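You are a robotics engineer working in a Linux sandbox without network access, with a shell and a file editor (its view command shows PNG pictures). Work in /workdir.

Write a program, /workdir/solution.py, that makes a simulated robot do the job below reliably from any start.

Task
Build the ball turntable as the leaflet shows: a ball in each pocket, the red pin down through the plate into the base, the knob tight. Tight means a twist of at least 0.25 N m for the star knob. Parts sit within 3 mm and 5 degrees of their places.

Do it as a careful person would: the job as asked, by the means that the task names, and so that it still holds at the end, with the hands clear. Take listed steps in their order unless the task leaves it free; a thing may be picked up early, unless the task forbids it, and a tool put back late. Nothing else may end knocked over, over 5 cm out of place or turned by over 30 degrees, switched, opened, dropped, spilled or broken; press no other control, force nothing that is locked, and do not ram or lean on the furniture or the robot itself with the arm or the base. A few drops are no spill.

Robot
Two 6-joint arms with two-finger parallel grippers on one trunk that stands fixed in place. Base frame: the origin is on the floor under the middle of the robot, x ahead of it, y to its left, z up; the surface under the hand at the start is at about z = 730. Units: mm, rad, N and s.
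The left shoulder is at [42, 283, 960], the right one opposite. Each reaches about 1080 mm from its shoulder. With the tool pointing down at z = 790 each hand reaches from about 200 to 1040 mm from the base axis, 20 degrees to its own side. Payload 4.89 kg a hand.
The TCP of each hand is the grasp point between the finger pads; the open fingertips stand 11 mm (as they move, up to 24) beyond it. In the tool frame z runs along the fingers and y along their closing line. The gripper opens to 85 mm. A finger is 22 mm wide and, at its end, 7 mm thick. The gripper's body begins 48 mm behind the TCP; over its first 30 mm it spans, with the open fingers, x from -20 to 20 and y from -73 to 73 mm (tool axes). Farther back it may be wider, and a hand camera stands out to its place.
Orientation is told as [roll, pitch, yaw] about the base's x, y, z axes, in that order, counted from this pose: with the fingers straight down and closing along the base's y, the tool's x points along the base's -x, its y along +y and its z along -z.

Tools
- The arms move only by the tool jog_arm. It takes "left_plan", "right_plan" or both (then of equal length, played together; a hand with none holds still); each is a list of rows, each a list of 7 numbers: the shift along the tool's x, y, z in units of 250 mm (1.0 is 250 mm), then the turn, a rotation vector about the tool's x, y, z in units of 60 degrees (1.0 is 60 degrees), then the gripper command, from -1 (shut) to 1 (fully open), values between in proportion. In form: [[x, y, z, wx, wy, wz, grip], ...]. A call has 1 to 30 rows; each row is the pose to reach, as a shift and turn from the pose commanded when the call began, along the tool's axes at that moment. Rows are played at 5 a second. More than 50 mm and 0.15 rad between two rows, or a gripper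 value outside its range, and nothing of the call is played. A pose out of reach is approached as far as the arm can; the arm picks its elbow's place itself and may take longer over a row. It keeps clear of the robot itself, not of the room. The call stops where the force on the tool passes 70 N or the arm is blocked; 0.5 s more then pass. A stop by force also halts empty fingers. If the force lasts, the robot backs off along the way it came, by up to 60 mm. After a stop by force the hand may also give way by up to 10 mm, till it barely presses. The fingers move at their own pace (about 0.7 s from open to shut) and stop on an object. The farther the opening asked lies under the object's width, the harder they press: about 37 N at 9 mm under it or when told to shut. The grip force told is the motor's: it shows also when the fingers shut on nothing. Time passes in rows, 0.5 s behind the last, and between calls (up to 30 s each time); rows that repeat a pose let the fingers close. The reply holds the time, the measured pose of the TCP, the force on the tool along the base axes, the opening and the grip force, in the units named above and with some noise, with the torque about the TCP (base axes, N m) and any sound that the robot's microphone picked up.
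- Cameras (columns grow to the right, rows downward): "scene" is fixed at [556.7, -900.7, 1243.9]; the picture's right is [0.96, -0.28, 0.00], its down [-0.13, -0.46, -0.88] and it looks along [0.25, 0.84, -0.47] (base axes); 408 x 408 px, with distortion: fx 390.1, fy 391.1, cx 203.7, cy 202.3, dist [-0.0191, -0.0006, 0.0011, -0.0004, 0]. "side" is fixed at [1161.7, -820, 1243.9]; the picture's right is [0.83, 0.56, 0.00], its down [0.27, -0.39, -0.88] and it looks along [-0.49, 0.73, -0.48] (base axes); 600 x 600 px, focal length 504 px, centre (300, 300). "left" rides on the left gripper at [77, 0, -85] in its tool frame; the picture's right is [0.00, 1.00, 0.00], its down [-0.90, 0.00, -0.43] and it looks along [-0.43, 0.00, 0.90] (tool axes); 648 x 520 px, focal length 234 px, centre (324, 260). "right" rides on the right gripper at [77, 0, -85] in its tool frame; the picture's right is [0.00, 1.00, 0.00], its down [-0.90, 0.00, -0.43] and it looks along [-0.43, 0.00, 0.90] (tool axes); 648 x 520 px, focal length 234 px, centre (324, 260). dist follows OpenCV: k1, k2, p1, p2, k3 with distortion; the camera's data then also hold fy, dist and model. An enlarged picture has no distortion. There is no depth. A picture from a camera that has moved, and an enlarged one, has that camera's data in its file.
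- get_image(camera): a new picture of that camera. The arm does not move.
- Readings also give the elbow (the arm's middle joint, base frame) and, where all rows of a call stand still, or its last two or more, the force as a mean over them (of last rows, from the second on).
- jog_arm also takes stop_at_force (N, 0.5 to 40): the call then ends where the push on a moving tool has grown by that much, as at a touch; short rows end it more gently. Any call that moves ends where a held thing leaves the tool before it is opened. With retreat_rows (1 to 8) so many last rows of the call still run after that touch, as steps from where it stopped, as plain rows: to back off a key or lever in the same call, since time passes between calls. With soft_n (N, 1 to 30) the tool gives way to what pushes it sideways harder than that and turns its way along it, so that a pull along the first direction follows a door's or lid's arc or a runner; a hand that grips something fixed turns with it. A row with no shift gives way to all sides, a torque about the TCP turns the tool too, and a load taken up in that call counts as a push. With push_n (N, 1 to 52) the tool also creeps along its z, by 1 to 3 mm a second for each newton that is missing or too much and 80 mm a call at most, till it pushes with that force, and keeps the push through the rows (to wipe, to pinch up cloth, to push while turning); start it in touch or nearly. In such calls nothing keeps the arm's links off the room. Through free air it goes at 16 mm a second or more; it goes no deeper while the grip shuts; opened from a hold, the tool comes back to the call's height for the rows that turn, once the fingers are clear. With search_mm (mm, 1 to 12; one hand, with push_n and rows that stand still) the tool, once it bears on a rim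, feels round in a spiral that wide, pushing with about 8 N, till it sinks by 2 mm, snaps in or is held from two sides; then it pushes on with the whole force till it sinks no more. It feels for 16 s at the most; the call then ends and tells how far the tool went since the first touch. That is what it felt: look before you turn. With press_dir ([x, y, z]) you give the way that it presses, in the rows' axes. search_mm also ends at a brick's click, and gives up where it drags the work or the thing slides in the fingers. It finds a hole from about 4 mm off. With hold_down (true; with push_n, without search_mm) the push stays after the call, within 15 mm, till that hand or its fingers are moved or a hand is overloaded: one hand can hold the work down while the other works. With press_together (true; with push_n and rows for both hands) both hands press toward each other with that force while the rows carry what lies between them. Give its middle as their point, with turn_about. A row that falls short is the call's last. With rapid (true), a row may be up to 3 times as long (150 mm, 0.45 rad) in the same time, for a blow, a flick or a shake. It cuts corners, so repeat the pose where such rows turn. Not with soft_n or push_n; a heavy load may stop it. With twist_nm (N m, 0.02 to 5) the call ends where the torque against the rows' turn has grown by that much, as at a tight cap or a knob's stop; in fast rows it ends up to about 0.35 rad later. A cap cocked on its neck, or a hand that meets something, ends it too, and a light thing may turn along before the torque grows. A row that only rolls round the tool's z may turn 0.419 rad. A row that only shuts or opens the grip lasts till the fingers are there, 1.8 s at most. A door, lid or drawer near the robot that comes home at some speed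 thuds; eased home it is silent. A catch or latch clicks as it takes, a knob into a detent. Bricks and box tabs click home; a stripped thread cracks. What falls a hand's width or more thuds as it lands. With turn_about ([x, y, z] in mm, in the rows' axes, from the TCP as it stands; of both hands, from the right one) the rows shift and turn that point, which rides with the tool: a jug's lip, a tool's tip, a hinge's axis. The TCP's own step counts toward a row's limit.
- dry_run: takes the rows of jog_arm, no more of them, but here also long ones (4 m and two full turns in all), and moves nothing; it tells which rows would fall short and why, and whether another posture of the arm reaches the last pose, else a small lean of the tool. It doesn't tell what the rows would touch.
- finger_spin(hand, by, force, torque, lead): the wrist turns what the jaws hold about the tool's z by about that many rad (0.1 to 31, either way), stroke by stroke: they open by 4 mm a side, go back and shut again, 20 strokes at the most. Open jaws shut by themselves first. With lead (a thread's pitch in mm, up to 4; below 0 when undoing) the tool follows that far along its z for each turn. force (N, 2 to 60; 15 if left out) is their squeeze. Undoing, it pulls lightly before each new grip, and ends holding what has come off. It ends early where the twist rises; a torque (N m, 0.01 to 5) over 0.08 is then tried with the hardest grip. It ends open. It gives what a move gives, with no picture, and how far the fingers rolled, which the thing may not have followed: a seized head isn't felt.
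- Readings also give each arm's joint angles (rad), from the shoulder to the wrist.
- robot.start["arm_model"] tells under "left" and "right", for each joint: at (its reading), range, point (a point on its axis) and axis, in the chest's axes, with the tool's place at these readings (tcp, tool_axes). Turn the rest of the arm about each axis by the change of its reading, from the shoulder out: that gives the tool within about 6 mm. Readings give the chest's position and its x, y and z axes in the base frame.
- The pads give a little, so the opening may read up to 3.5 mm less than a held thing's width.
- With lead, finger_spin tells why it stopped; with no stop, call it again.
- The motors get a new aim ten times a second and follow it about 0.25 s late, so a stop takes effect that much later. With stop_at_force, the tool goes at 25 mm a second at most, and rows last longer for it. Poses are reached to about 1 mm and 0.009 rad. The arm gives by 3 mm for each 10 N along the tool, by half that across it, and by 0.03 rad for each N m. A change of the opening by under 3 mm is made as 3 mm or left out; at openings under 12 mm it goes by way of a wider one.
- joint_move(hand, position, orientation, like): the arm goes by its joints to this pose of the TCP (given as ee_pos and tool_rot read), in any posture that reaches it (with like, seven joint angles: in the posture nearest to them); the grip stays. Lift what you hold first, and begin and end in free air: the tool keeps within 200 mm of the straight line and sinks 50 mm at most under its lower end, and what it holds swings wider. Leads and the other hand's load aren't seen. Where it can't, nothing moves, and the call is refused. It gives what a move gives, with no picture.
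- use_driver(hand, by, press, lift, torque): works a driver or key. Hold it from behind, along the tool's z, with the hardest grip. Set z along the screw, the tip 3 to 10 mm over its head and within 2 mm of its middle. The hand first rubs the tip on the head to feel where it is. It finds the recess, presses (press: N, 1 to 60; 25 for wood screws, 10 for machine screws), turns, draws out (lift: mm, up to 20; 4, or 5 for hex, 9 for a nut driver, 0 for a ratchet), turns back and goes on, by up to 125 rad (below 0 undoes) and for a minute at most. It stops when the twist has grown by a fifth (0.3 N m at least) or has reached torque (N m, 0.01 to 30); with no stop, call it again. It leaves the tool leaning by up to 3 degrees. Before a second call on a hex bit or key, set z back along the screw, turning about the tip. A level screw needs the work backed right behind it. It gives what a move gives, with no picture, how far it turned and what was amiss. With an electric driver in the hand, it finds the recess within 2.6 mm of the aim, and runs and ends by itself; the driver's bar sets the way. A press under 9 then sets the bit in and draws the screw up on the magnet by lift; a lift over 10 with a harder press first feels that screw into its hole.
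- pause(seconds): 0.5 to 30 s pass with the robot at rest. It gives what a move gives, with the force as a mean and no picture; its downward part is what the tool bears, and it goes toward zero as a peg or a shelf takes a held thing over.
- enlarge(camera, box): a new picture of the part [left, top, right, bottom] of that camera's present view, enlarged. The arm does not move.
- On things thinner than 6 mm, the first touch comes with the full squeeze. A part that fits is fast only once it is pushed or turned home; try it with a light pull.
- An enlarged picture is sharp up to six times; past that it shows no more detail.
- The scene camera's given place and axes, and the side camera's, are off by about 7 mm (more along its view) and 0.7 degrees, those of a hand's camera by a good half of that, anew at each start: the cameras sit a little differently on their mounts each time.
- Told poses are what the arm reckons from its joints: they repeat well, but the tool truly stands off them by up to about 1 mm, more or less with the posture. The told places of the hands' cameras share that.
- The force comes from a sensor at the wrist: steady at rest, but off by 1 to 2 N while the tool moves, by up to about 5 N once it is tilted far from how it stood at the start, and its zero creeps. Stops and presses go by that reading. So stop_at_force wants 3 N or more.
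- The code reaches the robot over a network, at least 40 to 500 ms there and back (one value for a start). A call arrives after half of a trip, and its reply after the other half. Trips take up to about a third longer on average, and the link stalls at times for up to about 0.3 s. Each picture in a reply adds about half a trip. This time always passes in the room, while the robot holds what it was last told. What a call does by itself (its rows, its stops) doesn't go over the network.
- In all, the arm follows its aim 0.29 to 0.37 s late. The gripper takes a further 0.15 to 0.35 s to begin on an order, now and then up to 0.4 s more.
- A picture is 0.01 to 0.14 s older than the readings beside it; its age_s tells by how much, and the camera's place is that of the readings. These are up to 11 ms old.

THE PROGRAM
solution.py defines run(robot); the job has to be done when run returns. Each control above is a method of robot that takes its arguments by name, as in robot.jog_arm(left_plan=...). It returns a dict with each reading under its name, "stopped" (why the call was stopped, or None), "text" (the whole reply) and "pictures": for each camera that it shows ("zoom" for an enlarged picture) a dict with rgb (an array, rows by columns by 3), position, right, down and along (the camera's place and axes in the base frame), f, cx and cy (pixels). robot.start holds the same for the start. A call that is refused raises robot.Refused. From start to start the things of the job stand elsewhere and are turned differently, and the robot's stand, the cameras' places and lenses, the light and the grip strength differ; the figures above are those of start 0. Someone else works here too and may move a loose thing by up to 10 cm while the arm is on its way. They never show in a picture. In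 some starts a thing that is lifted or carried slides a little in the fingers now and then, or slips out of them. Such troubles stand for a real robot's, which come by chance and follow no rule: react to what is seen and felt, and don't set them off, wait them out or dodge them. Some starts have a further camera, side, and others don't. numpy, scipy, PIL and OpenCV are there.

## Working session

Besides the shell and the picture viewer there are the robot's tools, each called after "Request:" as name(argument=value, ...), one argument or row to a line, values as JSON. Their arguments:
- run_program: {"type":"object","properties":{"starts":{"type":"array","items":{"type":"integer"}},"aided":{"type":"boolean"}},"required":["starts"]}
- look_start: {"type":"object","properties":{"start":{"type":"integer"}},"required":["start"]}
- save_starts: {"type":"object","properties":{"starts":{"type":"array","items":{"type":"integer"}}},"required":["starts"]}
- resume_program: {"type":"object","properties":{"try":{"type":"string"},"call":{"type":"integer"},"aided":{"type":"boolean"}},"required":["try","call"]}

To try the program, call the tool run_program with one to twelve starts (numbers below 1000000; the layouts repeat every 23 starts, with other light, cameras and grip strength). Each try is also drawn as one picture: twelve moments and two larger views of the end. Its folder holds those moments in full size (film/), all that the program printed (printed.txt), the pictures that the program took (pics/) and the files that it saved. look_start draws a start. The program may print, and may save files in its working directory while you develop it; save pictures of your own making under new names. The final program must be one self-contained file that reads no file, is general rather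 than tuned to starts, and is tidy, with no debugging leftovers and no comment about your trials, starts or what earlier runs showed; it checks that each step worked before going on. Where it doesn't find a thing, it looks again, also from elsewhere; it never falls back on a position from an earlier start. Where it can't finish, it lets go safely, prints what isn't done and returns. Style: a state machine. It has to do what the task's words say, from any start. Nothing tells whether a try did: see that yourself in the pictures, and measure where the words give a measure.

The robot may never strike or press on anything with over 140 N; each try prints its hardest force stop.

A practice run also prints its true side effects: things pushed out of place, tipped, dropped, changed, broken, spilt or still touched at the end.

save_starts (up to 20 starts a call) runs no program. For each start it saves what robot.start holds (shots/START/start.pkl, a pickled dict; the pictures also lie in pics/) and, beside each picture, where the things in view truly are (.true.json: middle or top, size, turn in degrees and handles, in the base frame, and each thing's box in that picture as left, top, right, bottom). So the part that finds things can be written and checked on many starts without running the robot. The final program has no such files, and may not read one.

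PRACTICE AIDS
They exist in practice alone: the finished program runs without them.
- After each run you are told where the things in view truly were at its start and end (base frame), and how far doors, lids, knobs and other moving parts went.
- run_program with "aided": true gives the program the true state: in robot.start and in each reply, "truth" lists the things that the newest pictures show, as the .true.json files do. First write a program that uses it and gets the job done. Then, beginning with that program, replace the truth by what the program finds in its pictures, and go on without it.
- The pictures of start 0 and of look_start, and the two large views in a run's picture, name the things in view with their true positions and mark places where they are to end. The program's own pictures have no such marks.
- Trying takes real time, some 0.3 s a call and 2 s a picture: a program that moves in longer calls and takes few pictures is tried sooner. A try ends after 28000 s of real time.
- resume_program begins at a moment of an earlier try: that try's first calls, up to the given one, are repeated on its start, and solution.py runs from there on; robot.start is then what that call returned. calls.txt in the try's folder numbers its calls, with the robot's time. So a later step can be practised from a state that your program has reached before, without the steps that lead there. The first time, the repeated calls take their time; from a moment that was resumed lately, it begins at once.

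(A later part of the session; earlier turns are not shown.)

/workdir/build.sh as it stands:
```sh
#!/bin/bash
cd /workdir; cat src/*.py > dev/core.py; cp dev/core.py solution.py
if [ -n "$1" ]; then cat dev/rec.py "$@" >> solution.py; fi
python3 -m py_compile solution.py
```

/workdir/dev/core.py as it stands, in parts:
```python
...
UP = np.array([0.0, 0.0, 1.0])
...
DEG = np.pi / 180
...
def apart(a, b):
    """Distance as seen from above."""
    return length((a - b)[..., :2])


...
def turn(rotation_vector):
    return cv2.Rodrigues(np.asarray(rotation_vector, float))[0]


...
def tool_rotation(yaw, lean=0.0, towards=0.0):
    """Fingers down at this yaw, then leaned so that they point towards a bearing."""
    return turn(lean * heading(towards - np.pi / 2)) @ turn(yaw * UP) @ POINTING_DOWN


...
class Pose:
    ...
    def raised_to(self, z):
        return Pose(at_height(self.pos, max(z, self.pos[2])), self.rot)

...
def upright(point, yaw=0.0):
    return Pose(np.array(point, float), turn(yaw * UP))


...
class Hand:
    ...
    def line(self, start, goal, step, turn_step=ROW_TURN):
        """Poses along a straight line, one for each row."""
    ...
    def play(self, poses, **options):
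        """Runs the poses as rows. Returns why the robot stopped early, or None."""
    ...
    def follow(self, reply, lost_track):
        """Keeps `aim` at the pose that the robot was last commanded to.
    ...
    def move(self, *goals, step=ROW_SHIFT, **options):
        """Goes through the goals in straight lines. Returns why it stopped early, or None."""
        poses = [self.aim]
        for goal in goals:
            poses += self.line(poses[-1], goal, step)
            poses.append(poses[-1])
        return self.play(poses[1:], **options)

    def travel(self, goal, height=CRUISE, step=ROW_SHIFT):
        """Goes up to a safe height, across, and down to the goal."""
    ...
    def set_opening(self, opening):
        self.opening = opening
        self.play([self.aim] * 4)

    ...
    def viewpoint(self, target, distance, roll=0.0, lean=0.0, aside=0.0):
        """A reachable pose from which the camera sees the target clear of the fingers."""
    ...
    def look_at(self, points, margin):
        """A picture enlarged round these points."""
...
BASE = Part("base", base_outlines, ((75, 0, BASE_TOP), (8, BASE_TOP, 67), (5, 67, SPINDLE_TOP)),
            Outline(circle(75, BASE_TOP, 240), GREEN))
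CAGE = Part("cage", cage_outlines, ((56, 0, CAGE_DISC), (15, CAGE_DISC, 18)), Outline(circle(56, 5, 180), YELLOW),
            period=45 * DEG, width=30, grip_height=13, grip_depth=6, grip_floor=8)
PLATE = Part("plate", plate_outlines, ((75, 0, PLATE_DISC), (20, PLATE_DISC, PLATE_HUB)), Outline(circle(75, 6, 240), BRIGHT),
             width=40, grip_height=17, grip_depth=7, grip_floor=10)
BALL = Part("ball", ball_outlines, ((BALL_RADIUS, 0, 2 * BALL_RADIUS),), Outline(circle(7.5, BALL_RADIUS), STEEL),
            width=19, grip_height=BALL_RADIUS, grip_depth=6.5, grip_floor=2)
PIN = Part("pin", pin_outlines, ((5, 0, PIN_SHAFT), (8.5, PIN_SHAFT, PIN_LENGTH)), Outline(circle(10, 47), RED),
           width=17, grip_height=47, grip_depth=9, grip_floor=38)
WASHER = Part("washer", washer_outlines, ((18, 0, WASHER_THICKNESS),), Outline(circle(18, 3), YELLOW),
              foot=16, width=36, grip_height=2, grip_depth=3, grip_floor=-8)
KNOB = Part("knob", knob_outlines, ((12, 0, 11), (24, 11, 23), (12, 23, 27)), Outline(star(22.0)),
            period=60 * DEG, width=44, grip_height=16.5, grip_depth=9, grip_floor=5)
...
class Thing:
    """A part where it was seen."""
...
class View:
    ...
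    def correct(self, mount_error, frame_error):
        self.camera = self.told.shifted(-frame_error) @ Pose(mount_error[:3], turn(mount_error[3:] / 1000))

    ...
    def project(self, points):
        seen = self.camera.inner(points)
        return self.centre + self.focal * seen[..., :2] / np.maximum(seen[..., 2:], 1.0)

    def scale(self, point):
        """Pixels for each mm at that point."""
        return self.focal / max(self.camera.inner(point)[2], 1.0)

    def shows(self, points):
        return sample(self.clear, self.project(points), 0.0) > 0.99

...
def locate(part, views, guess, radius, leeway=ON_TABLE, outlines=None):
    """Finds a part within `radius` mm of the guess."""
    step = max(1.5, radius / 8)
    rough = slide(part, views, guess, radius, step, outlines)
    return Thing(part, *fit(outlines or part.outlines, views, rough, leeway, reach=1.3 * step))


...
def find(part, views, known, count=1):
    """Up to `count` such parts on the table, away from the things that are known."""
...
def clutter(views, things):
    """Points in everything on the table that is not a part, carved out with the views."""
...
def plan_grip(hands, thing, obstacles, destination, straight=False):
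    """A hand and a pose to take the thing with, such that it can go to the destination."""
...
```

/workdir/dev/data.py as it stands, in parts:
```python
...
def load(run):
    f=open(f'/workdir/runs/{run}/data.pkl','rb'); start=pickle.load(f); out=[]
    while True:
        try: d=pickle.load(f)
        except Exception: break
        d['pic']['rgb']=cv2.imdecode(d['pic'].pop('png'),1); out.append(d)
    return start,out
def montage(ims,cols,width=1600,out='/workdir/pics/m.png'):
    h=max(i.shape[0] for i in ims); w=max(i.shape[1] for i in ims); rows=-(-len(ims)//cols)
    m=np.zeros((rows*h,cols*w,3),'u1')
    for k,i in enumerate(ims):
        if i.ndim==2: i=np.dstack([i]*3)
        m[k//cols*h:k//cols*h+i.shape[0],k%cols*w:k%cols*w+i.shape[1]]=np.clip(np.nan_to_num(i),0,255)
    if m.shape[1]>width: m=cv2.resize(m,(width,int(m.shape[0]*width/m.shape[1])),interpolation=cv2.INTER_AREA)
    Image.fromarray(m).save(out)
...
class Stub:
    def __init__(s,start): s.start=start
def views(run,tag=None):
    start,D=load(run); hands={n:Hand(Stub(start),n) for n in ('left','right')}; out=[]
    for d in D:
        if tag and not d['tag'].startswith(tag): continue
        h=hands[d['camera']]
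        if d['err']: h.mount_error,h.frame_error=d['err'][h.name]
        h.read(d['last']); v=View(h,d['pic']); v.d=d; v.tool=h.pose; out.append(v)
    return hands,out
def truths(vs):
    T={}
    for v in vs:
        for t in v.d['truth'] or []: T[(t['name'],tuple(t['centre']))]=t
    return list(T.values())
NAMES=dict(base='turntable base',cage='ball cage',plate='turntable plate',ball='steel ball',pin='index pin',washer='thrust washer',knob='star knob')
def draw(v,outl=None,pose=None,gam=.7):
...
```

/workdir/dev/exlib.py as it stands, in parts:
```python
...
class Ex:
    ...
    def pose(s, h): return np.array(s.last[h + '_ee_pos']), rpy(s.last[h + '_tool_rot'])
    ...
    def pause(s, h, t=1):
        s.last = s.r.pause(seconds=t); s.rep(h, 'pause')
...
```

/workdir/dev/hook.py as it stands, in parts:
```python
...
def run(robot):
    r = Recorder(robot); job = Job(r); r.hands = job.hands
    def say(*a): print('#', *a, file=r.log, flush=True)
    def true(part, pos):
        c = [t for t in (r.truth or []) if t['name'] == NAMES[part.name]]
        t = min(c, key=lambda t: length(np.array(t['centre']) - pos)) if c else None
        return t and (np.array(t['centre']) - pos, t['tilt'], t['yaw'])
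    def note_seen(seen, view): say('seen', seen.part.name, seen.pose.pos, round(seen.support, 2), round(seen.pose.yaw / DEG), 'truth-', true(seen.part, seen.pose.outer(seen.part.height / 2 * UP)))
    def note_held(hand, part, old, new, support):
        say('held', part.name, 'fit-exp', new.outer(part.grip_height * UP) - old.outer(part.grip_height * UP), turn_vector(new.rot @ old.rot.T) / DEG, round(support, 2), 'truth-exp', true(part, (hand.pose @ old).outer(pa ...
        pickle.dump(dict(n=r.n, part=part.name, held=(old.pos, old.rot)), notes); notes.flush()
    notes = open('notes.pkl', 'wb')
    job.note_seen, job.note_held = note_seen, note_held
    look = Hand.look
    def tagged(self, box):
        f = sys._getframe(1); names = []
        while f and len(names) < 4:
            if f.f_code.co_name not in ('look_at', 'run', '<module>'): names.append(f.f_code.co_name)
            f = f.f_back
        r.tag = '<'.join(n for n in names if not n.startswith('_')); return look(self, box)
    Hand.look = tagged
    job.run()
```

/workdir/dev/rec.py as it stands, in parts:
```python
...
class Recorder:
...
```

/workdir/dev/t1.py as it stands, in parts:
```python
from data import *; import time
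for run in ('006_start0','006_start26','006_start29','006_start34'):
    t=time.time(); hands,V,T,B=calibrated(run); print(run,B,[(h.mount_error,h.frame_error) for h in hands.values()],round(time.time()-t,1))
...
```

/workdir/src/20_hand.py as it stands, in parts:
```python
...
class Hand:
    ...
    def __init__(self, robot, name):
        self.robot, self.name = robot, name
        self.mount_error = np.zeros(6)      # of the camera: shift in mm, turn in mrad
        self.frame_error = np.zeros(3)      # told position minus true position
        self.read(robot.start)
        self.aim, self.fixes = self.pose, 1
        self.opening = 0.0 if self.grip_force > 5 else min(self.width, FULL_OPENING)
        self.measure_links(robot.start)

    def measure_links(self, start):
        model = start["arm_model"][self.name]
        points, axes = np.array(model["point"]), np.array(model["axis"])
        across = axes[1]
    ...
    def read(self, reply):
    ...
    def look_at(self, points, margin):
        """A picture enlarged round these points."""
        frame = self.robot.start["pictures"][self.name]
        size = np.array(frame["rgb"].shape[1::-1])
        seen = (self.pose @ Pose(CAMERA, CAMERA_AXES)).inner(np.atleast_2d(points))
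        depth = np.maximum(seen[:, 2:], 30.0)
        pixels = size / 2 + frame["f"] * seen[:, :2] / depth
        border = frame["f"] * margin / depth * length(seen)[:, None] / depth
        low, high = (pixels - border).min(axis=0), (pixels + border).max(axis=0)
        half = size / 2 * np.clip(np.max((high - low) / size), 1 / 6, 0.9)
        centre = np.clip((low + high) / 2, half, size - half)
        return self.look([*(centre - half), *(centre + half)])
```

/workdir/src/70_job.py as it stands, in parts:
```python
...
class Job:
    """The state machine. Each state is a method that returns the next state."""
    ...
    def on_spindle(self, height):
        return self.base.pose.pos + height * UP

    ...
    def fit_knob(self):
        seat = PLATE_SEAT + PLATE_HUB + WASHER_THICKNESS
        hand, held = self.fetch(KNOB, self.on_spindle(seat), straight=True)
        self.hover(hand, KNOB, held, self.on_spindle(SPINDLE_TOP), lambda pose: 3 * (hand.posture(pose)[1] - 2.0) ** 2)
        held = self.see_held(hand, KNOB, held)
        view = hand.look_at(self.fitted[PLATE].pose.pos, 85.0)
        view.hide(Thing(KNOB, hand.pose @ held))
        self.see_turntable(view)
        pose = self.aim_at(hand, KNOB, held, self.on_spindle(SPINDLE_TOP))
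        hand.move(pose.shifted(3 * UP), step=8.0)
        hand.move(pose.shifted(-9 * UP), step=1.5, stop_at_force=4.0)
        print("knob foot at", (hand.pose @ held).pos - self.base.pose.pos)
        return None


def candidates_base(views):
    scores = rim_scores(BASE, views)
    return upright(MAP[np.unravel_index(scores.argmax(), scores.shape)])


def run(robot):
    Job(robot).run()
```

View /workdir/pics/m.png

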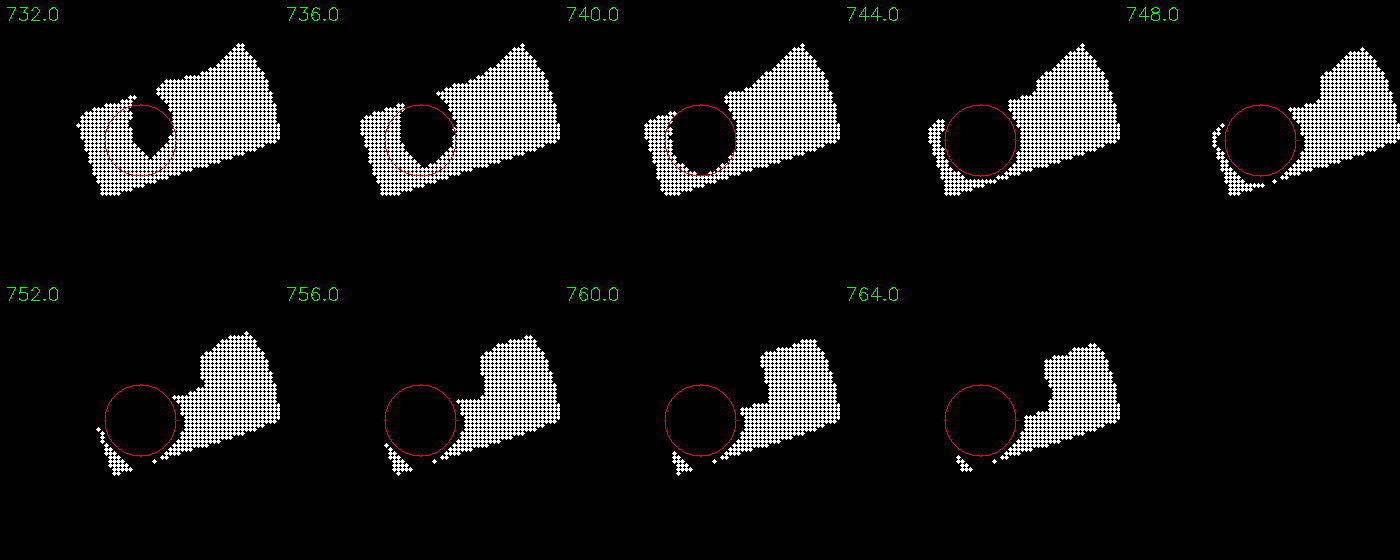

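```bash
cd /workdir/dev && cat > t_b.py <<'E'
from data import *
ims=[]
for run in ('006_start0','006_start26','006_start29','006_start34'):
    hands,V=views(run)
    print(run,[ (v.d['tag'],v.hand.name) for v in V])
    T=truths(V)
    print([t for t in T if t['name'] in('pin block','thrust washer','ball holder')])
    W=[t for t in T if t['name']=='thrust washer'][0]
    c=np.array(W['centre'],float)
    cand=[(v.scale(c),i) for i,v in enumerate(V) if v.shows(c)]
    cand.sort(reverse=True)
    for s,i in cand[:3]:
        v=V[i]; p=v.project(c); r=int(70*s); im=(255*(v.d['pic']['rgb']/255.)**.7).astype('u1')
        M=np.array([[200/r,0,200-p[0]*200/r],[0,200/r,200-p[1]*200/r]]); im=cv2.warpAffine(im,M,(400,400)); cv2.putText(im,f'{run[4:]} {i} {s:.1f}',(5,20),0,.6,(0,255,0)); ims.append(im)
montage(ims,4,1600)
E
python3 t_b.py | cut -c1-900
```

```text
006_start0 [('survey', 'left'), ('survey', 'left'), ('survey', 'left'), ('survey', 'left'), ('calib', 'left'), ('calib', 'left'), ('calib', 'left'), ('calib', 'left'), ('calib', 'left'), ('survey', 'right'), ('survey', 'right'), ('survey', 'right'), ('survey', 'right'), ('calib', 'right'), ('calib', 'right'), ('calib', 'right'), ('calib', 'right'), ('calib', 'right')]
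[{'name': 'thrust washer', 'centre': [978.0, -214.0, 748.0], 'size': [36.0, 36.0, 4.0], 'yaw': 19.0, 'tilt': 0, 'foot_top_z': [746.0, 750.0]}, {'name': 'ball holder', 'centre': [770.0, -268.0, 735.0], 'size': [96.0, 196.0, 10.0], 'yaw': -90.0, 'tilt': 0, 'foot_top_z': [730.0, 740.0]}, {'name': 'pin block', 'centre': [988.0, -242.0, 745.0], 'size': [110.0, 40.0, 30.0], 'yaw': -71.0, 'tilt': 0, 'foot_top_z': [730.0, 760.0]}]
006_start26 [('survey', 'left'), ('survey', 'left'), ('survey', 'left'), ('survey', 'left'), ('calib', 'left'), ('calib', 'left'), ('calib', 'left'), ('calib', 'left'), ('calib', 'left'), ('survey', 'right'), ('survey', 'right'), ('survey', 'right'), ('survey', 'right'), ('calib', 'right'), ('calib', 'right'), ('calib', 'right'), ('calib', 'right'), ('calib', 'right')]
[{'name': 'thrust washer', 'centre': [907.0, -191.0, 748.0], 'size': [36.0, 36.0, 4.0], 'yaw': 5.0, 'tilt': 0, 'foot_top_z': [746.0, 750.0]}, {'name': 'ball holder', 'centre': [770.0, -218.0, 735.0], 'size': [96.0, 196.0, 10.0], 'yaw': -90.0, 'tilt': 0, 'foot_top_z': [730.0, 740.0]}, {'name': 'pin block', 'centre': [910.0, -221.0, 745.0], 'size': [110.0, 40.0, 30.0], 'yaw': -85.0, 'tilt': 0, 'foot_top_z': [730.0, 760.0]}]
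006_start29 [('survey', 'left'), ('survey', 'left'), ('survey', 'left'), ('survey', 'left'), ('calib', 'left'), ('calib', 'left'), ('calib', 'left'), ('calib', 'left'), ('calib', 'left'), ('survey', 'right'), ('survey', 'right'), ('survey', 'right'), ('survey', 'right'), ('calib', 'right'), ('calib', 'right'), ('calib', 'right'), ('calib', 'right'), ('calib', 'right')]
[{'name': 'thrust washer', 'centre': [910.0, -220.0, 748.0], 'size': [36.0, 36.0, 4.0], 'yaw': 8.0, 'tilt': 0, 'foot_top_z': [746.0, 750.0]}, {'name': 'ball holder', 'centre': [770.0, -218.0, 735.0], 'size': [96.0, 196.0, 10.0], 'yaw': -90.0, 'tilt': 0, 'foot_top_z': [730.0, 740.0]}, {'name': 'pin block', 'centre': [914.0, -249.0, 745.0], 'size': [110.0, 40.0, 30.0], 'yaw': -82.0, 'tilt': 0, 'foot_top_z': [730.0, 760.0]}]
006_start34 [('survey', 'left'), ('survey', 'left'), ('survey', 'left'), ('survey', 'left'), ('calib', 'left'), ('calib', 'left'), ('calib', 'left'), ('calib', 'left'), ('calib', 'left'), ('survey', 'right'), ('survey', 'right'), ('survey', 'right'), ('survey', 'right'), ('calib', 'right'), ('calib', 'right'), ('calib', 'right'), ('calib', 'right'), ('calib', 'right')]
[{'name': 'thrust washer', 'centre': [928.0, -81.0, 748.0], 'size': [36.0, 36.0, 4.0], 'yaw': 0.0, 'tilt': 0, 'foot_top_z': [746.0, 750.0]}, {'name': 'ball holder', 'centre': [770.0, -117.0, 735.0], 'size': [96.0, 196.0, 10.0], 'yaw': -90.0, 'tilt': 0, 'foot_top_z': [730.0, 740.0]}, {'name': 'pin block', 'centre': [928.0, -111.0, 745.0], 'size': [110.0, 40.0, 30.0], 'yaw': -90.0, 'tilt': 0, 'foot_top_z': [730.0, 760.0]}]
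```

View /workdir/pics/m.png

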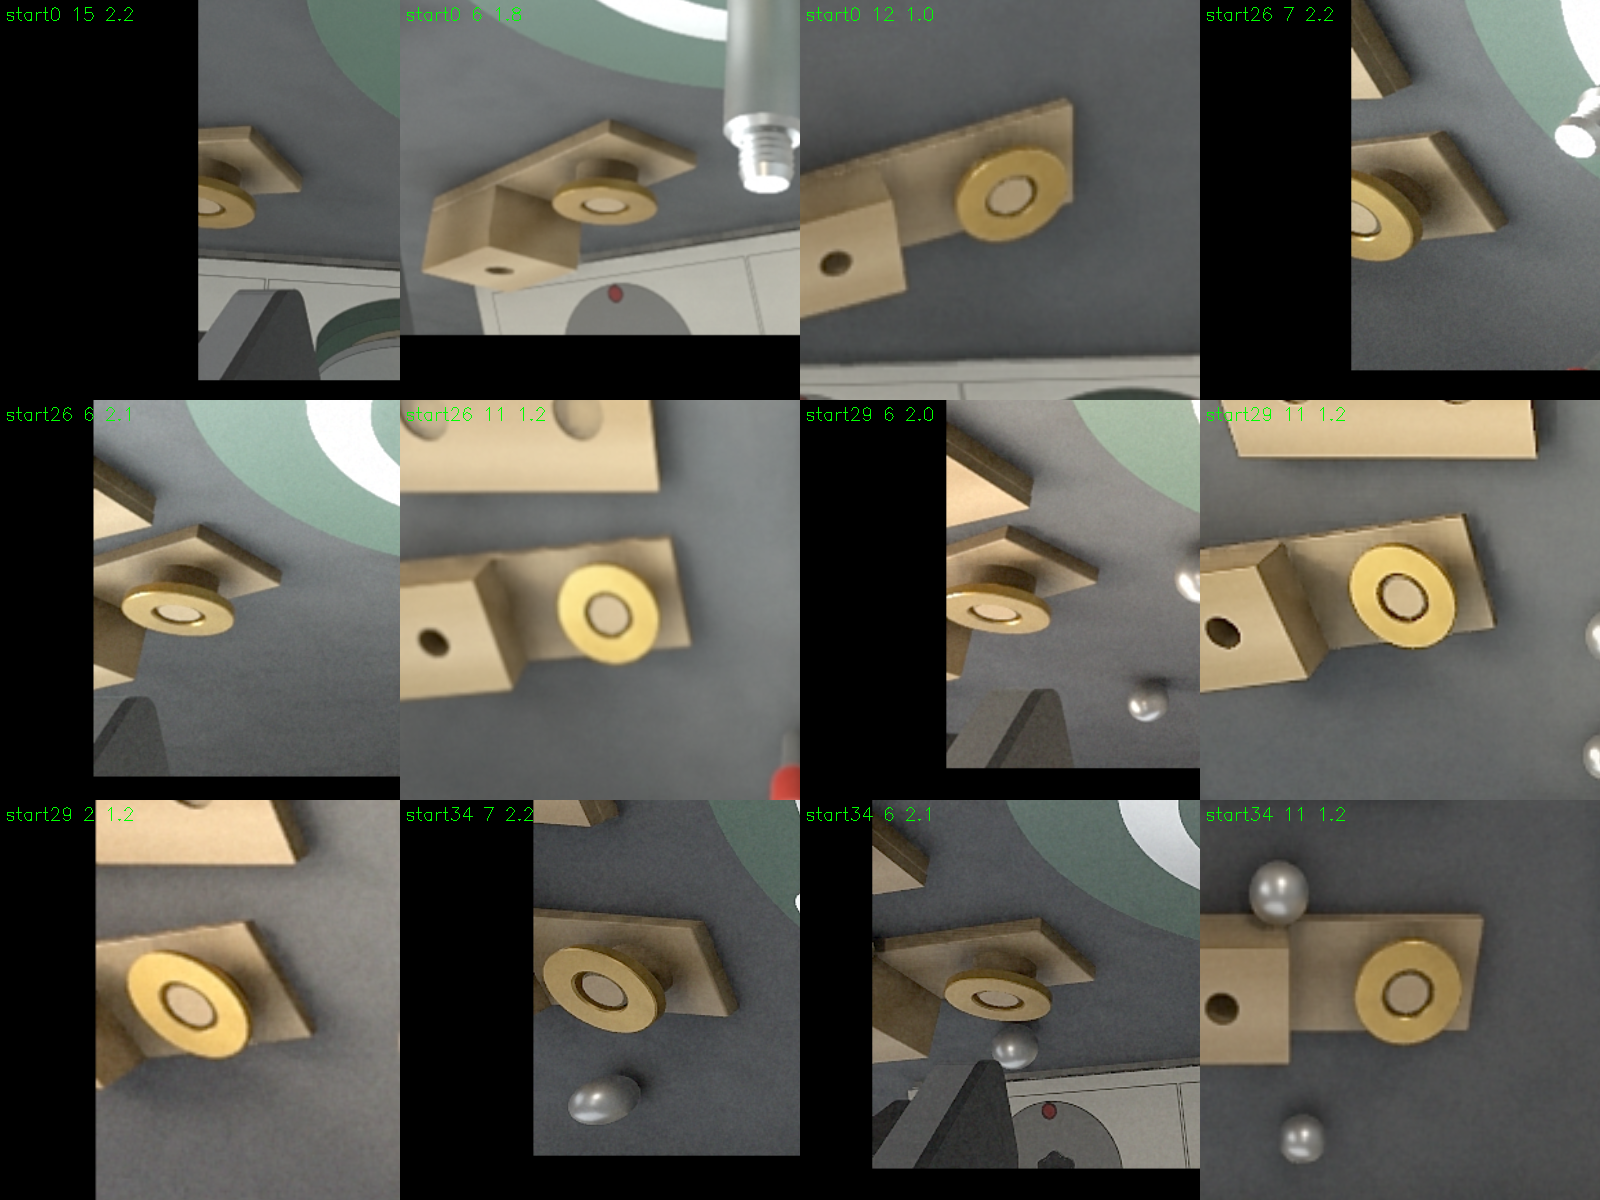

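```bash
cd /workdir && python3 - <<'E'
import re
p='src/20_hand.py'; s=open(p).read()
s=s.replace('''        self.measure_links(robot.start)

''','''        self.measure_links(robot.start)
        frame = robot.start["pictures"][name]
        self.frame_size, self.focal = np.array(frame["rgb"].shape[1::-1]), frame["f"]

''')
s=s.replace('''        frame = self.robot.start["pictures"][self.name]
        size = np.array(frame["rgb"].shape[1::-1])
''','''        size = self.frame_size
''').replace('frame["f"] * seen','self.focal * seen').replace('frame["f"] * margin','self.focal * margin')
open(p,'w').write(s)
p='dev/data.py'; s=open(p).read()
s=s.replace("def __init__(s,start): s.start=start","def __init__(s,start): s.start=dict(start,pictures={n:dict(rgb=np.zeros((520,648,3),'u1'),f=start.get('focals',{}).get(n,234.)) for n in ('left','right')})")
open(p,'w').write(s)
E
cat > dev/mk7.py <<'E'
# hand-made snapshot for run 007 (after the pin)
from data import *
import base64,zlib
hands,V=views('007_start0'); S=[v for v in V if v.d['tag'].startswith('survey')]
last=V[-1].d['err']
for h in hands.values(): h.mount_error,h.frame_error=last[h.name]
for v in S: v.correct(v.hand.mount_error,v.hand.frame_error)
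base=Thing(BASE,upright([849.9,-92.9,730],np.pi)); loose=[]
for part in (CAGE, PLATE, PIN, WASHER, KNOB, BALL): loose+=find(part,S,[base]+loose,8 if part is BALL else 1)
C=clutter(S,[base]+loose); W=[t for t in loose if t.part is WASHER][0]
C=C[(apart(C,W.pose.pos)>39)|(C[:,2]<736)]
near=C[apart(C,W.pose.pos)<140]
h=hands['right']; print(plan_grip([h],W,C,np.array([850,-92,793.])))
print(V[-1].d['last'].keys(), last)
start,_=load('007_start0')
pickle.dump(dict(start={k:v for k,v in start.items() if k!='truth'},err=last,C=C[C[:,0]>860].astype('f2')),open('s7.pkl','wb'))
E
cd dev && ../build.sh && python3 mk7.py; ls -la s7.pkl; tail -3 ../runs/007_start0/calls.txt; cat ../runs/007_start0/printed.txt
```

```text
(<core.Hand object at 0x7f42bd1d2350>, Pose(pos=array([ 975.04, -210.88,  767.48]), rot=array([[-0.68,  0.71,  0.18],
       [ 0.69,  0.7 , -0.18],
       [-0.26, -0.  , -0.97]])))
dict_keys(['stopped', 't', 'left_ee_pos', 'left_tool_rot', 'left_ft_force', 'left_moment', 'left_width', 'left_grip_force', 'left_joint angles', 'left_elbow', 'right_ee_pos', 'right_tool_rot', 'right_ft_force', 'right_moment', 'right_width', 'right_grip_force', 'right_joint angles', 'right_elbow', "right joints allow a turn about the tool's z of", 'chest position', 'chest axes']) {'left': (array([ 0.1 , -1.71, -1.96,  0.21, -3.24, -3.92]), array([-0.06,  1.24, -0.71])), 'right': (array([ 1.  ,  0.06,  4.13,  2.08, -8.19,  6.78]), array([ 0. ,  0. , -1.1]))}
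-rw-r--r-- 1 agent agent 192212 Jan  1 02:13 s7.pkl
213 539.0 s jog_arm
214 540.3 s jog_arm
215 540.6 s enlarge
misaligned -154.4630513587304
misaligned 0.1750489585921598
fit_washer: the washer is out of reach
```

```bash
cd /workdir && python3 - <<'E'
p='src/70_job.py'; s=open(p).read()
s=s.replace('''        print("knob foot at", (hand.pose @ held).pos - self.base.pose.pos)
        return None
''','''        print("knob foot at", (hand.pose @ held).pos - self.base.pose.pos)
        hand.look_at(self.on_spindle(seat), 90.0)
        start = hand.aim
        for k in range(4):
            goal = Pose(hand.aim.pos, hand.aim.rot @ turn(1.0 * UP))
            hand.play(hand.line(hand.aim, goal, 5.0, 0.14), push_n=4.0)
        hand.look_at(self.on_spindle(seat), 90.0)
        for k in range(3):
            reply = self.robot.finger_spin(hand=hand.name, by=31.0, force=15.0, torque=0.35, lead=1.5)
            hand.follow(reply, True)
            hand.look_at(self.on_spindle(seat), 90.0)
            if hand.pose.pos[2] < start.pos[2] - 6.5:
                break
        return None
''')
open(p,'w').write(s)
import base64,zlib
b=base64.b64encode(zlib.compress(open('dev/s7.pkl','rb').read())).decode()
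h=open('dev/hook.py').read()
h=h.replace("    r = Recorder(robot); job = Job(r); r.hands = job.hands\n","""    import base64
    S = pickle.loads(zlib.decompress(base64.b64decode(SNAP)))
    r = Recorder(robot); now = robot.start
    r.start = dict(S['start'], pictures={n: dict(rgb=np.zeros((520, 648, 3), 'u1'), f=234.) for n in ('left', 'right')})
    job = Job(r); r.hands = job.hands
    now = robot.pause(seconds=0.5)
    for h in job.hands:
        h.mount_error, h.frame_error = S['err'][h.name]; h.follow(now, True); h.opening = h.width
    job.calibrated = True; job.base = Thing(BASE, upright([849.9, -92.9, 730], np.pi)); job.clutter = S['C'].astype(float)
    job.fitted = {CAGE: Thing(CAGE, upright([849.9, -92.9, 750])), PLATE: Thing(PLATE, upright([849.9, -92.9, 769], np.pi)), PIN: Thing(PIN, upright([784.7, -93, 742]))}
    job.filled = set(range(8)); job.loose = [Thing(WASHER, upright([978.7, -214.6, 746])), Thing(KNOB, upright([999.1, -58.35, 730]))]
    job.survey = job.step = job.fit_washer
""")
open('dev/hook7.py','w').write('SNAP="'+b+'"\n'+h)
E
./build.sh dev/hook7.py
```

```text
(no output)
```

Request:
resume_program(
  try="007_start0",
  call=215,
  aided=true,
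)

```text
start 0: the program ran to its end; ended at 784 s after 52 calls; force stops 0; side effects: none; picture: runs/008_start0/film.png
truly, at the start (base frame, mm): ball cage middle [707.0, 87.0, 739.0], turned 8.0 degrees; steel ball middle [599.0, -295.0, 740.0], turned -1.0 degrees; steel ball middle [706.0, -27.0, 740.0], turned 142.0 degrees; steel ball middle [781.0, -413.0, 740.0], turned -150.0 degrees; steel ball middle [632.0, -116.0, 740.0], turned 65.0 degrees; steel ball middle [660.0, -158.0, 740.0], turned -80.0 degrees; steel ball middle [763.0, -458.0, 740.0], turned 72.0 degrees; steel ball middle [929.0, -398.0, 740.0], turned -89.0 degrees; steel ball middle [845.0, -378.0, 740.0], turned -158.0 degrees; turntable plate middle [879.0, 107.0, 742.0], turned 79.0 degrees; thrust washer middle [978.0, -214.0, 748.0], turned 19.0 degrees; index pin middle [947.0, -331.0, 759.0], turned 84.0 degrees; star knob middle [997.0, -59.0, 743.0], turned -117.0 degrees; ball holder middle [770.0, -268.0, 735.0], turned -90.0 degrees; turntable base middle [850.0, -92.0, 768.0], turned -90.0 degrees
truly, at the end (base frame, mm): ball cage middle [850.0, -93.0, 759.0], turned -82.0 degrees; steel ball middle [809.0, -98.0, 759.0], turned -35.0 degrees; steel ball middle [856.0, -134.0, 759.0], turned 50.0 degrees; steel ball middle [875.0, -60.0, 759.0], turned 66.0 degrees; steel ball middle [845.0, -52.0, 759.0], turned -19.0 degrees; steel ball middle [891.0, -87.0, 759.0], turned -139.0 degrees; steel ball middle [883.0, -117.0, 759.0], turned 18.0 degrees; steel ball middle [825.0, -126.0, 759.0], turned 150.0 degrees; steel ball middle [818.0, -68.0, 759.0], turned 96.0 degrees; turntable plate middle [850.0, -93.0, 781.0], turned -90.0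 degrees; thrust washer middle [850.0, -92.0, 795.0], turned 84.0 degrees; index pin middle [785.0, -93.0, 769.0], turned 99.0 degrees; star knob middle [850.0, -93.0, 810.0], turned -27.0 degrees; turntable base middle [850.0, -93.0, 768.0], turned -90.0 degrees; ball holder middle [770.0, -268.0, 735.0], turned -90.0 degrees; pin block middle [988.0, -242.0, 745.0], turned -71.0 degrees
knob foot at [ 0.1  0.6 75.9]
```

```bash
cd /workdir && cut -c1-420 runs/008_start0/log.txt | sed 's/jog_arm //; s/_plan//'
```

```text
1 546.2 {'right': 11} [975.0, -212.7, 847.5] [-0.004, -0.258, -0.799] F [-2.3, 0.0, 1.4] M [0.04, -0.3, 0.06] w 54.4 0.0 
2 enlarge {'camera': 'right', 'box': [259, 170, 393, 277]} pick_up<fetch<fit_washer [6s]
# seen washer [ 977.4 -214.2  746. ] 0.75 -14 truth- (array([0.6, 0.2, 0. ]), 0, 19.0)
3 548.5 {'right': 4} [974.0, -210.1, 787.3] [0.009, -0.262, -0.801] F [-1.3, 0.1, 1.0] M [0.01, -0.18, 0.03] w 54.4 0.0 
4 550.6 {'right': 6, 'stop_at_force': 5.0} [974.1, -209.9, 766.0] [0.0, -0.266, -0.79] F [-1.8, -0.1, 1.1] M [0.04, -0.24, 0.07] w 54.4 0.0 
5 553.0 {'right': 4} [973.9, -210.6, 766.4] [0.0, -0.264, -0.79] F [-1.0, 0.2, 0.4] M [-0.02, -0.14, 0.04] w 35.8 36.9 
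6 554.5 {'right': 3} [973.7, -210.5, 774.3] [-0.002, -0.264, -0.799] F [-1.6, 0.2, 0.4] M [0.0, -0.21, 0.04] w 35.8 36.8 
7 559.1 {'right': 16} [845.1, -94.2, 848.6] [0.002, -0.258, 0.337] F [-0.6, -0.5, -0.1] M [0.1, -0.1, 0.02] w 35.8 37.2 
8 enlarge {'camera': 'right', 'box': [260, 253, 387, 355]} see_held<fit_washer [25s]
# held washer fit-exp [-0.8 -0.4  0.8] [ 0.  -1.  -0.6] 0.85 truth-exp (array([ 0.3,  0.5, -0.2]), 0, 84.0)
9 enlarge {'camera': 'right', 'box': [180, 124, 465, 353]} fit_washer [26s]
10 562.1 {'right': 4} [845.2, -94.8, 829.6] [0.002, -0.258, 0.337] F [-0.4, -0.1, 0.3] M [0.03, -0.06, 0.02] w 35.8 37.0 
11 564.0 {'right': 5, 'stop_at_force': 8.0} [845.3, -94.7, 818.8] [0.002, -0.258, 0.337] F [-0.7, 0.1, 0.3] M [0.01, -0.1, 0.01] w 35.8 36.6 
12 566.2 {'right': 4} [845.3, -94.7, 818.8] [0.002, -0.258, 0.337] F [-0.5, 0.0, 0.6] M [0.02, -0.07, 0.02] w 45.4 0.1 
13 567.8 {'right': 3} [845.1, -94.9, 828.2] [0.002, -0.258, 0.337] F [-0.6, -0.2, 0.1] M [0.04, -0.11, 0.0] w 45.4 0.0 
14 569.2 {'right': 2} [844.9, -95.0, 853.4] [0.002, -0.258, 0.337] F [-0.5, -0.1, -0.2] M [0.03, -0.1, 0.0] w 45.4 0.0 
15 enlarge {'camera': 'right', 'box': [268, 211, 377, 299]} fit_washer [38s]
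16 572.0 {'right': 5} [993.3, -58.9, 848.8] [-0.002, -0.434, 0.0] F [-0.8, -0.6, 0.2] M [0.09, -0.13, 0.04] w 62.7 0.0 
17 enlarge {'camera': 'right', 'box': [244, 136, 405, 266]} pick_up<bring_near<fetch<fit_knob [41s]
# seen knob [998.7 -59.2 730. ] 0.78 33 truth- (array([-1.7,  0.2, -0.5]), 0, -117.0)
18 574.3 {'right': 4} [992.8, -59.8, 788.6] [-0.002, -0.436, 0.0] F [-1.5, -0.1, -0.1] M [0.03, -0.22, 0.02] w 62.7 0.0 
19 576.7 {'right': 7, 'stop_at_force': 5.0} [992.9, -59.7, 758.5] [-0.002, -0.436, 0.0] F [-0.9, -0.3, 0.1] M [0.06, -0.15, 0.03] w 62.7 0.0 
20 578.8 {'right': 4} [992.9, -59.7, 758.8] [-0.002, -0.436, 0.0] F [-0.8, -0.3, 0.2] M [0.06, -0.13, 0.03] w 44.8 36.6 
21 580.2 {'right': 2} [992.6, -59.8, 766.9] [-0.002, -0.436, 0.0] F [-0.8, -0.3, -0.6] M [0.06, -0.15, 0.02] w 44.8 35.9 
22 584.4 {'right': 16} [674.2, -95.0, 848.7] [-0.005, -0.433, 0.286] F [-0.3, -0.2, -0.2] M [0.04, -0.06, 0.02] w 44.8 36.7 
23 enlarge {'camera': 'right', 'box': [218, 227, 429, 396]} see_held<bring_near<fetch<fit_knob [53s]
# held knob fit-exp [ 0.1 -0.1 -3.4] [ 0.2 -1.4  0.4] 0.52 truth-exp (array([-0.8, -0.5, -0.4]), 0, -100.0)
24 586.5 {'right': 3} [674.3, -94.6, 766.7] [-0.002, -0.44, 0.286] F [-0.7, 0.1, -0.1] M [0.0, -0.1, 0.0] w 44.8 37.0 
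25 588.5 {'right': 5, 'stop_at_force': 4.0} [674.2, -94.6, 758.8] [-0.002, -0.44, 0.286] F [-0.4, -0.2, 2.4] M [0.07, -0.08, 0.03] w 44.8 36.4 
26 590.6 {'right': 4} [674.4, -94.7, 757.8] [-0.002, -0.44, 0.295] F [-0.3, 0.3, 0.1] M [-0.01, -0.07, 0.0] w 54.1 0.1 
27 592.2 {'right': 3} [674.4, -94.7, 767.4] [-0.002, -0.44, 0.295] F [-0.6, -0.1, 0.0] M [0.03, -0.1, 0.01] w 54.1 0.1 
28 593.7 {'right': 3} [674.2, -94.6, 848.8] [-0.002, -0.438, 0.295] F [-0.3, -0.3, -0.2] M [0.07, -0.09, 0.03] w 54.1 0.0 
29 596.4 {'right': 8} [679.6, -93.3, 849.7] [-0.002, 0.002, -0.185] F [-0.9, -0.1, 0.4] M [0.03, -0.15, 0.01] w 62.1 0.0 
30 enlarge {'camera': 'right', 'box': [254, 189, 393, 300]} pick_up<fetch<fit_knob [64s]
# seen knob [679.3 -94.  730. ] 0.94 50 truth- (array([-0.3,  1. , -0.5]), 0, -100.0)
31 598.7 {'right': 4} [679.3, -94.0, 788.2] [-0.002, 0.002, -0.183] F [-0.7, 0.1, 0.6] M [0.0, -0.12, 0.02] w 62.1 0.1 
32 601.1 {'right': 7, 'stop_at_force': 5.0} [679.3, -93.9, 758.7] [-0.002, 0.002, -0.183] F [-1.0, -0.2, 0.4] M [0.04, -0.16, 0.01] w 62.1 0.0 
33 603.2 {'right': 4} [679.4, -93.9, 759.0] [-0.002, 0.0, -0.183] F [-1.1, -0.1, 2.7] M [0.02, -0.14, 0.01] w 44.8 35.9 
34 604.6 {'right': 2} [679.3, -93.9, 765.7] [-0.002, 0.002, -0.183] F [-1.1, -0.4, -0.2] M [0.08, -0.18, -0.01] w 44.8 36.7 
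35 609.6 {'right': 20} [850.1, -93.8, 849.1] [-0.002, 0.0, 1.904] F [-0.9, -0.1, 0.0] M [0.02, -0.14, 0.01] w 44.8 36.6 
36 enlarge {'camera': 'right', 'box': [226, 238, 421, 394]} see_held<fit_knob [78s]
# held knob fit-exp [ 0.   0.4 -1.5] [ 0.1  0.2 -0.3] 0.91 truth-exp (array([-0.2, -1.1, -0.6]), 0, 20.0)
37 enlarge {'camera': 'right', 'box': [189, 149, 459, 366]} fit_knob [79s]
38 612.3 {'right': 3} [849.9, -94.1, 837.7] [-0.002, 0.0, 1.911] F [-0.7, 0.3, 0.6] M [-0.02, -0.13, 0.02] w 44.8 36.0 
39 614.1 {'right': 9, 'stop_at_force': 4.0} [849.8, -92.9, 834.9] [-0.003, 0.002, 1.913] F [-0.9, -0.4, 1.2] M [0.09, -0.12, 0.0] w 44.8 36.8 stopped in row 5 (right hand): the force on the tool changed by as much as was asked; the commanded pose now lies on the row's line, as far along as the tool got stopped in row 5 (right hand): the force on the tool changed by as much as was asked; the commanded pos
40 enlarge {'camera': 'right', 'box': [142, 138, 506, 431]} fit_knob [88s]
41 617.1 {'right': 8, 'push_n': 4.0} [850.0, -92.9, 834.9] [-0.004, 0.0, 0.908] F [-0.2, 2.4, 2.7] M [0.07, -0.17, 0.02] w 44.8 36.7 
42 619.7 {'right': 8, 'push_n': 4.0} [850.0, -92.9, 834.9] [-0.002, 0.002, -0.098] F [-0.6, 0.5, 3.3] M [0.05, -0.12, 0.03] w 44.8 37.0 
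43 622.2 {'right': 8, 'push_n': 4.0} [849.8, -92.9, 834.8] [0.0, 0.004, -1.091] F [-1.1, 0.0, 3.2] M [0.1, -0.08, 0.02] w 44.8 36.2 
44 624.8 {'right': 8, 'push_n': 4.0} [849.9, -92.8, 834.9] [0.0, 0.0, -2.093] F [-1.3, 0.7, 3.6] M [0.06, -0.17, 0.02] w 44.8 37.0 
45 enlarge {'camera': 'right', 'box': [142, 141, 506, 432]} fit_knob [127s]
46 691.3 finger_spin {'hand': 'right', 'by': 31.0, 'force': 15.0, 'torque': 0.35, 'lead': 1.5} [849.5, -93.1, 832.5] [-0.005, -0.016, -2.449] F [-0.8, -0.8, 0.3] M [0.14, -0.14, 0.02] w 65.3 0.1  fingers rolled: 16.057 strokes: 6
47 enlarge {'camera': 'right', 'box': [140, 138, 510, 436]} fit_knob [246s]
48 756.4 finger_spin {'hand': 'right', 'by': 31.0, 'force': 15.0, 'torque': 0.35, 'lead': 1.5} [849.1, -93.0, 830.0] [0.002, 0.005, -2.454] F [-1.1, -0.1, 0.0] M [0.04, -0.19, 0.02] w 65.3 0.1  fingers rolled: 15.708 strokes: 6
49 enlarge {'camera': 'right', 'box': [137, 139, 513, 441]} fit_knob [385s]
50 783.7 finger_spin {'hand': 'right', 'by': 31.0, 'force': 15.0, 'torque': 0.35, 'lead': 1.5} [850.1, -93.1, 829.7] [-0.003, -0.004, -1.009] F [-1.3, 0.2, 0.2] M [-0.02, -0.21, 0.02] w 66.6 0.1 the twist at the wrist rose to the torque asked for fingers rolled: 2.269 strokes: 3 stopped: the twist at the wrist rose to the torque asked for
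51 enlarge {'camera': 'right', 'box': [134, 139, 511, 442]} fit_knob [471s]
```

View /workdir/runs/008_start0/film.png

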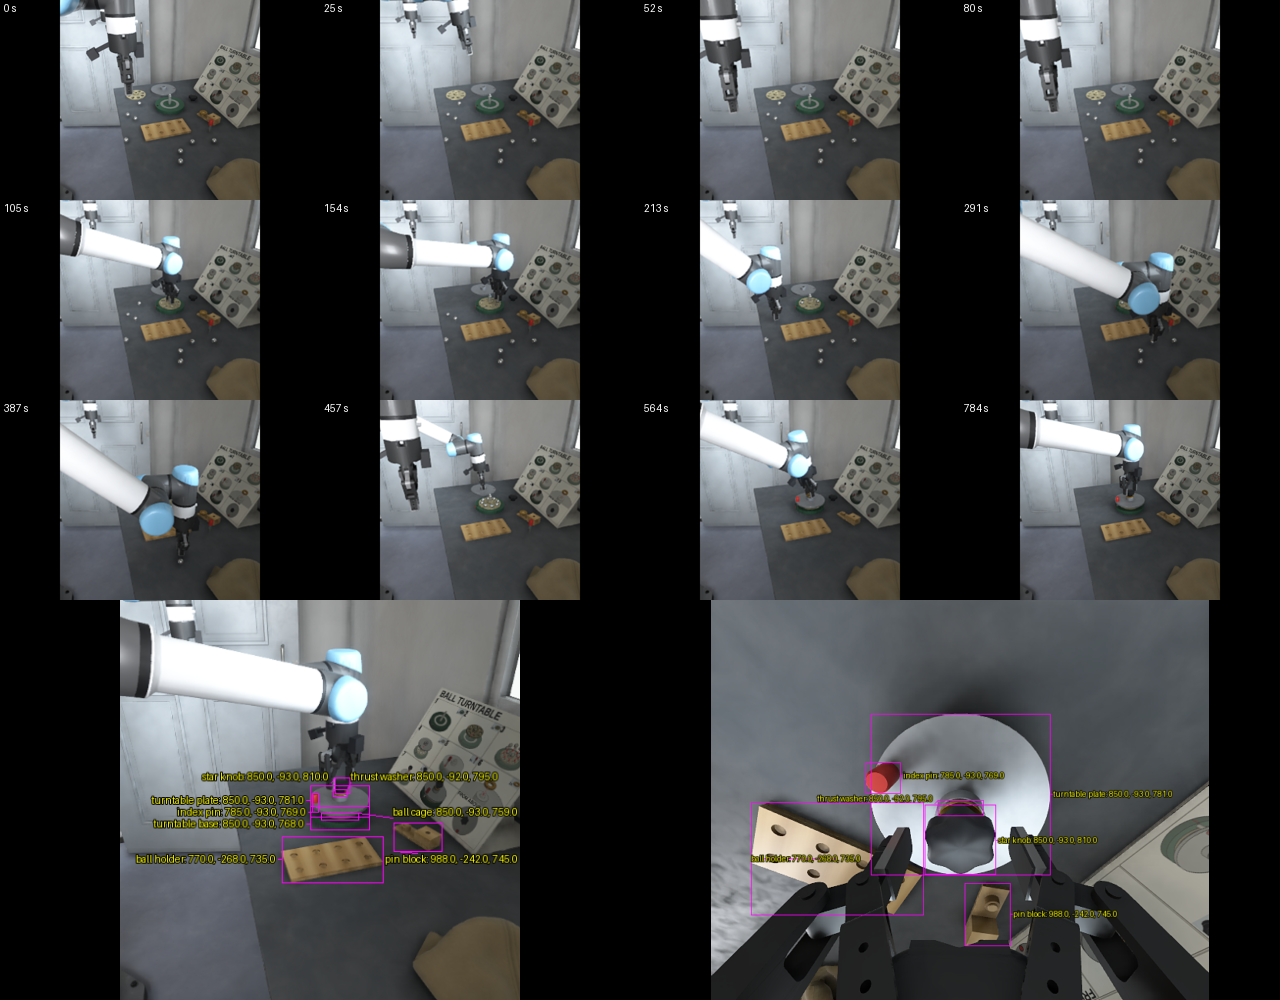

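```bash
cd /workdir/dev && cat > t_k.py <<'E'
from data import *
start,D=load('008_start0')
for d in D[-7:]:
    print(d['n'],[(t['name'][-5:],t['centre'],t['yaw'],t['tilt']) for t in d['truth'] if t['name'] in('star knob','turntable base','index pin')], d['last']['right_ee_pos'])
print([t for t in D[-1]['truth'] if t['name']=='star knob'])
montage([(255*(d['pic']['rgb']/255.)**.6) for d in D if d['n'] in (8,15,17,23,30,36,40,51)],4,1600)
E
python3 t_k.py; tail -3 ../runs/008_start0/calls.txt
```

```text
36 [('x pin', [786.0, -93.0, 770.0], 98.0, 0), (' knob', [850.0, -95.0, 833.0], 20.0, 0), (' base', [850.0, -92.0, 768.0], -90.0, 0)] [850.1, -93.8, 849.1]
37 [('x pin', [786.0, -93.0, 770.0], 98.0, 0), (' knob', [850.0, -95.0, 833.0], 20.0, 0), (' base', [850.0, -92.0, 768.0], -90.0, 0)] [850.1, -93.8, 849.1]
40 [('x pin', [786.0, -93.0, 770.0], 98.0, 0), (' knob', [850.0, -93.0, 819.0], 20.0, 3), (' base', [850.0, -93.0, 768.0], -90.0, 0)] [849.8, -92.9, 834.9]
45 [('x pin', [786.0, -93.0, 770.0], 98.0, 0), (' knob', [850.0, -92.0, 819.0], 151.0, 3), (' base', [850.0, -93.0, 768.0], -90.0, 0)] [849.9, -92.8, 834.9]
47 [('x pin', [786.0, -93.0, 770.0], 98.0, 0), (' knob', [850.0, -93.0, 814.0], -50.0, 0), (' base', [850.0, -93.0, 768.0], -90.0, 0)] [849.5, -93.1, 832.5]
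49 [('x pin', [786.0, -93.0, 770.0], 98.0, 0), (' knob', [850.0, -93.0, 811.0], 130.0, 0), (' base', [850.0, -93.0, 768.0], -90.0, 0)] [849.1, -93.0, 830.0]
51 [('x pin', [785.0, -93.0, 769.0], 99.0, 0), (' knob', [850.0, -93.0, 810.0], -27.0, 0), (' base', [850.0, -93.0, 768.0], -90.0, 0)] [850.1, -93.1, 829.7]
[{'name': 'star knob', 'centre': [850.0, -93.0, 810.0], 'size': [45.0, 45.0, 27.0], 'yaw': -27.0, 'tilt': 0, 'foot_top_z': [797.0, 824.0]}]
265 756.8 s enlarge
266 783.7 s finger_spin
267 784.1 s enlarge
```

View /workdir/pics/m.png

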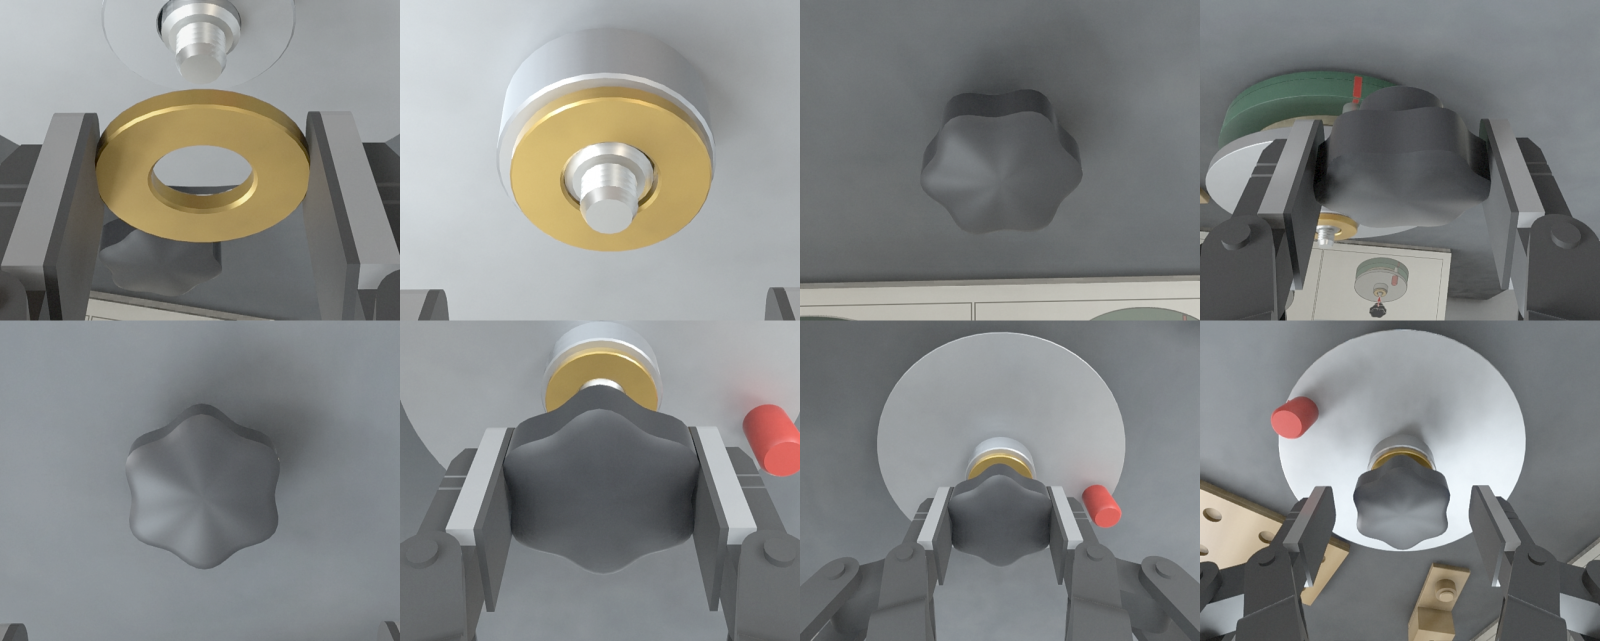

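```bash
cd /workdir && python3 - <<'E'
h=open('dev/hook7.py').read()
h=h.replace("    job.run()\n","""    hand = job.hands[1]; c = job.on_spindle(80.0)
    hand.move(hand.aim.raised_to(870), step=10.0); hand.set_opening(85.0)
    for dist, roll, lean, aside in [(200,0,0,0),(200,60,0,0),(200,-60,0,0),(200,140,0,0),(200,-140,0,0),(180,0,20,0),(200,0,40,0),(200,90,30,0),(200,-90,30,0),(200,150,35,0)]:
        hand.travel(hand.viewpoint(c, dist, roll*DEG, lean*DEG, aside*DEG), 880.0)
        v = hand.look_at(c, 30.0)
        if lean >= 30: hand.look_at(job.on_spindle(40.0), 85.0)
        if roll == 0 and lean == 0: knob = locate(KNOB, [v], upright(job.on_spindle(67.0)), 3.0); say(knob.pose.pos, knob.pose.yaw / DEG, knob.support)
    pose = Pose(job.on_spindle(67.0 + 29.0), tool_rotation(knob.pose.yaw))
    hand.opening = 62.0
    hand.travel(pose.raised_to(870)); hand.move(pose, step=5.0, stop_at_force=5.0); hand.set_opening(0.0)
    hand.read(r.pause(seconds=1.0))
    for k in range(14):
        hand.play([Pose(hand.aim.pos, hand.aim.rot @ turn(0.012 * UP))] * 4)
        hand.read(r.pause(seconds=0.5))
        if abs(hand.moment[2]) > 0.7: break
    hand.look_at(job.on_spindle(40.0), 85.0)
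    hand.set_opening(62.0)
    hand.move(hand.aim.raised_to(870), step=10.0)
    hand.look_at(job.on_spindle(40.0), 85.0)
""")
open('dev/hook8.py','w').write(h)
E
./build.sh dev/hook8.py
```

```text
(no output)
```

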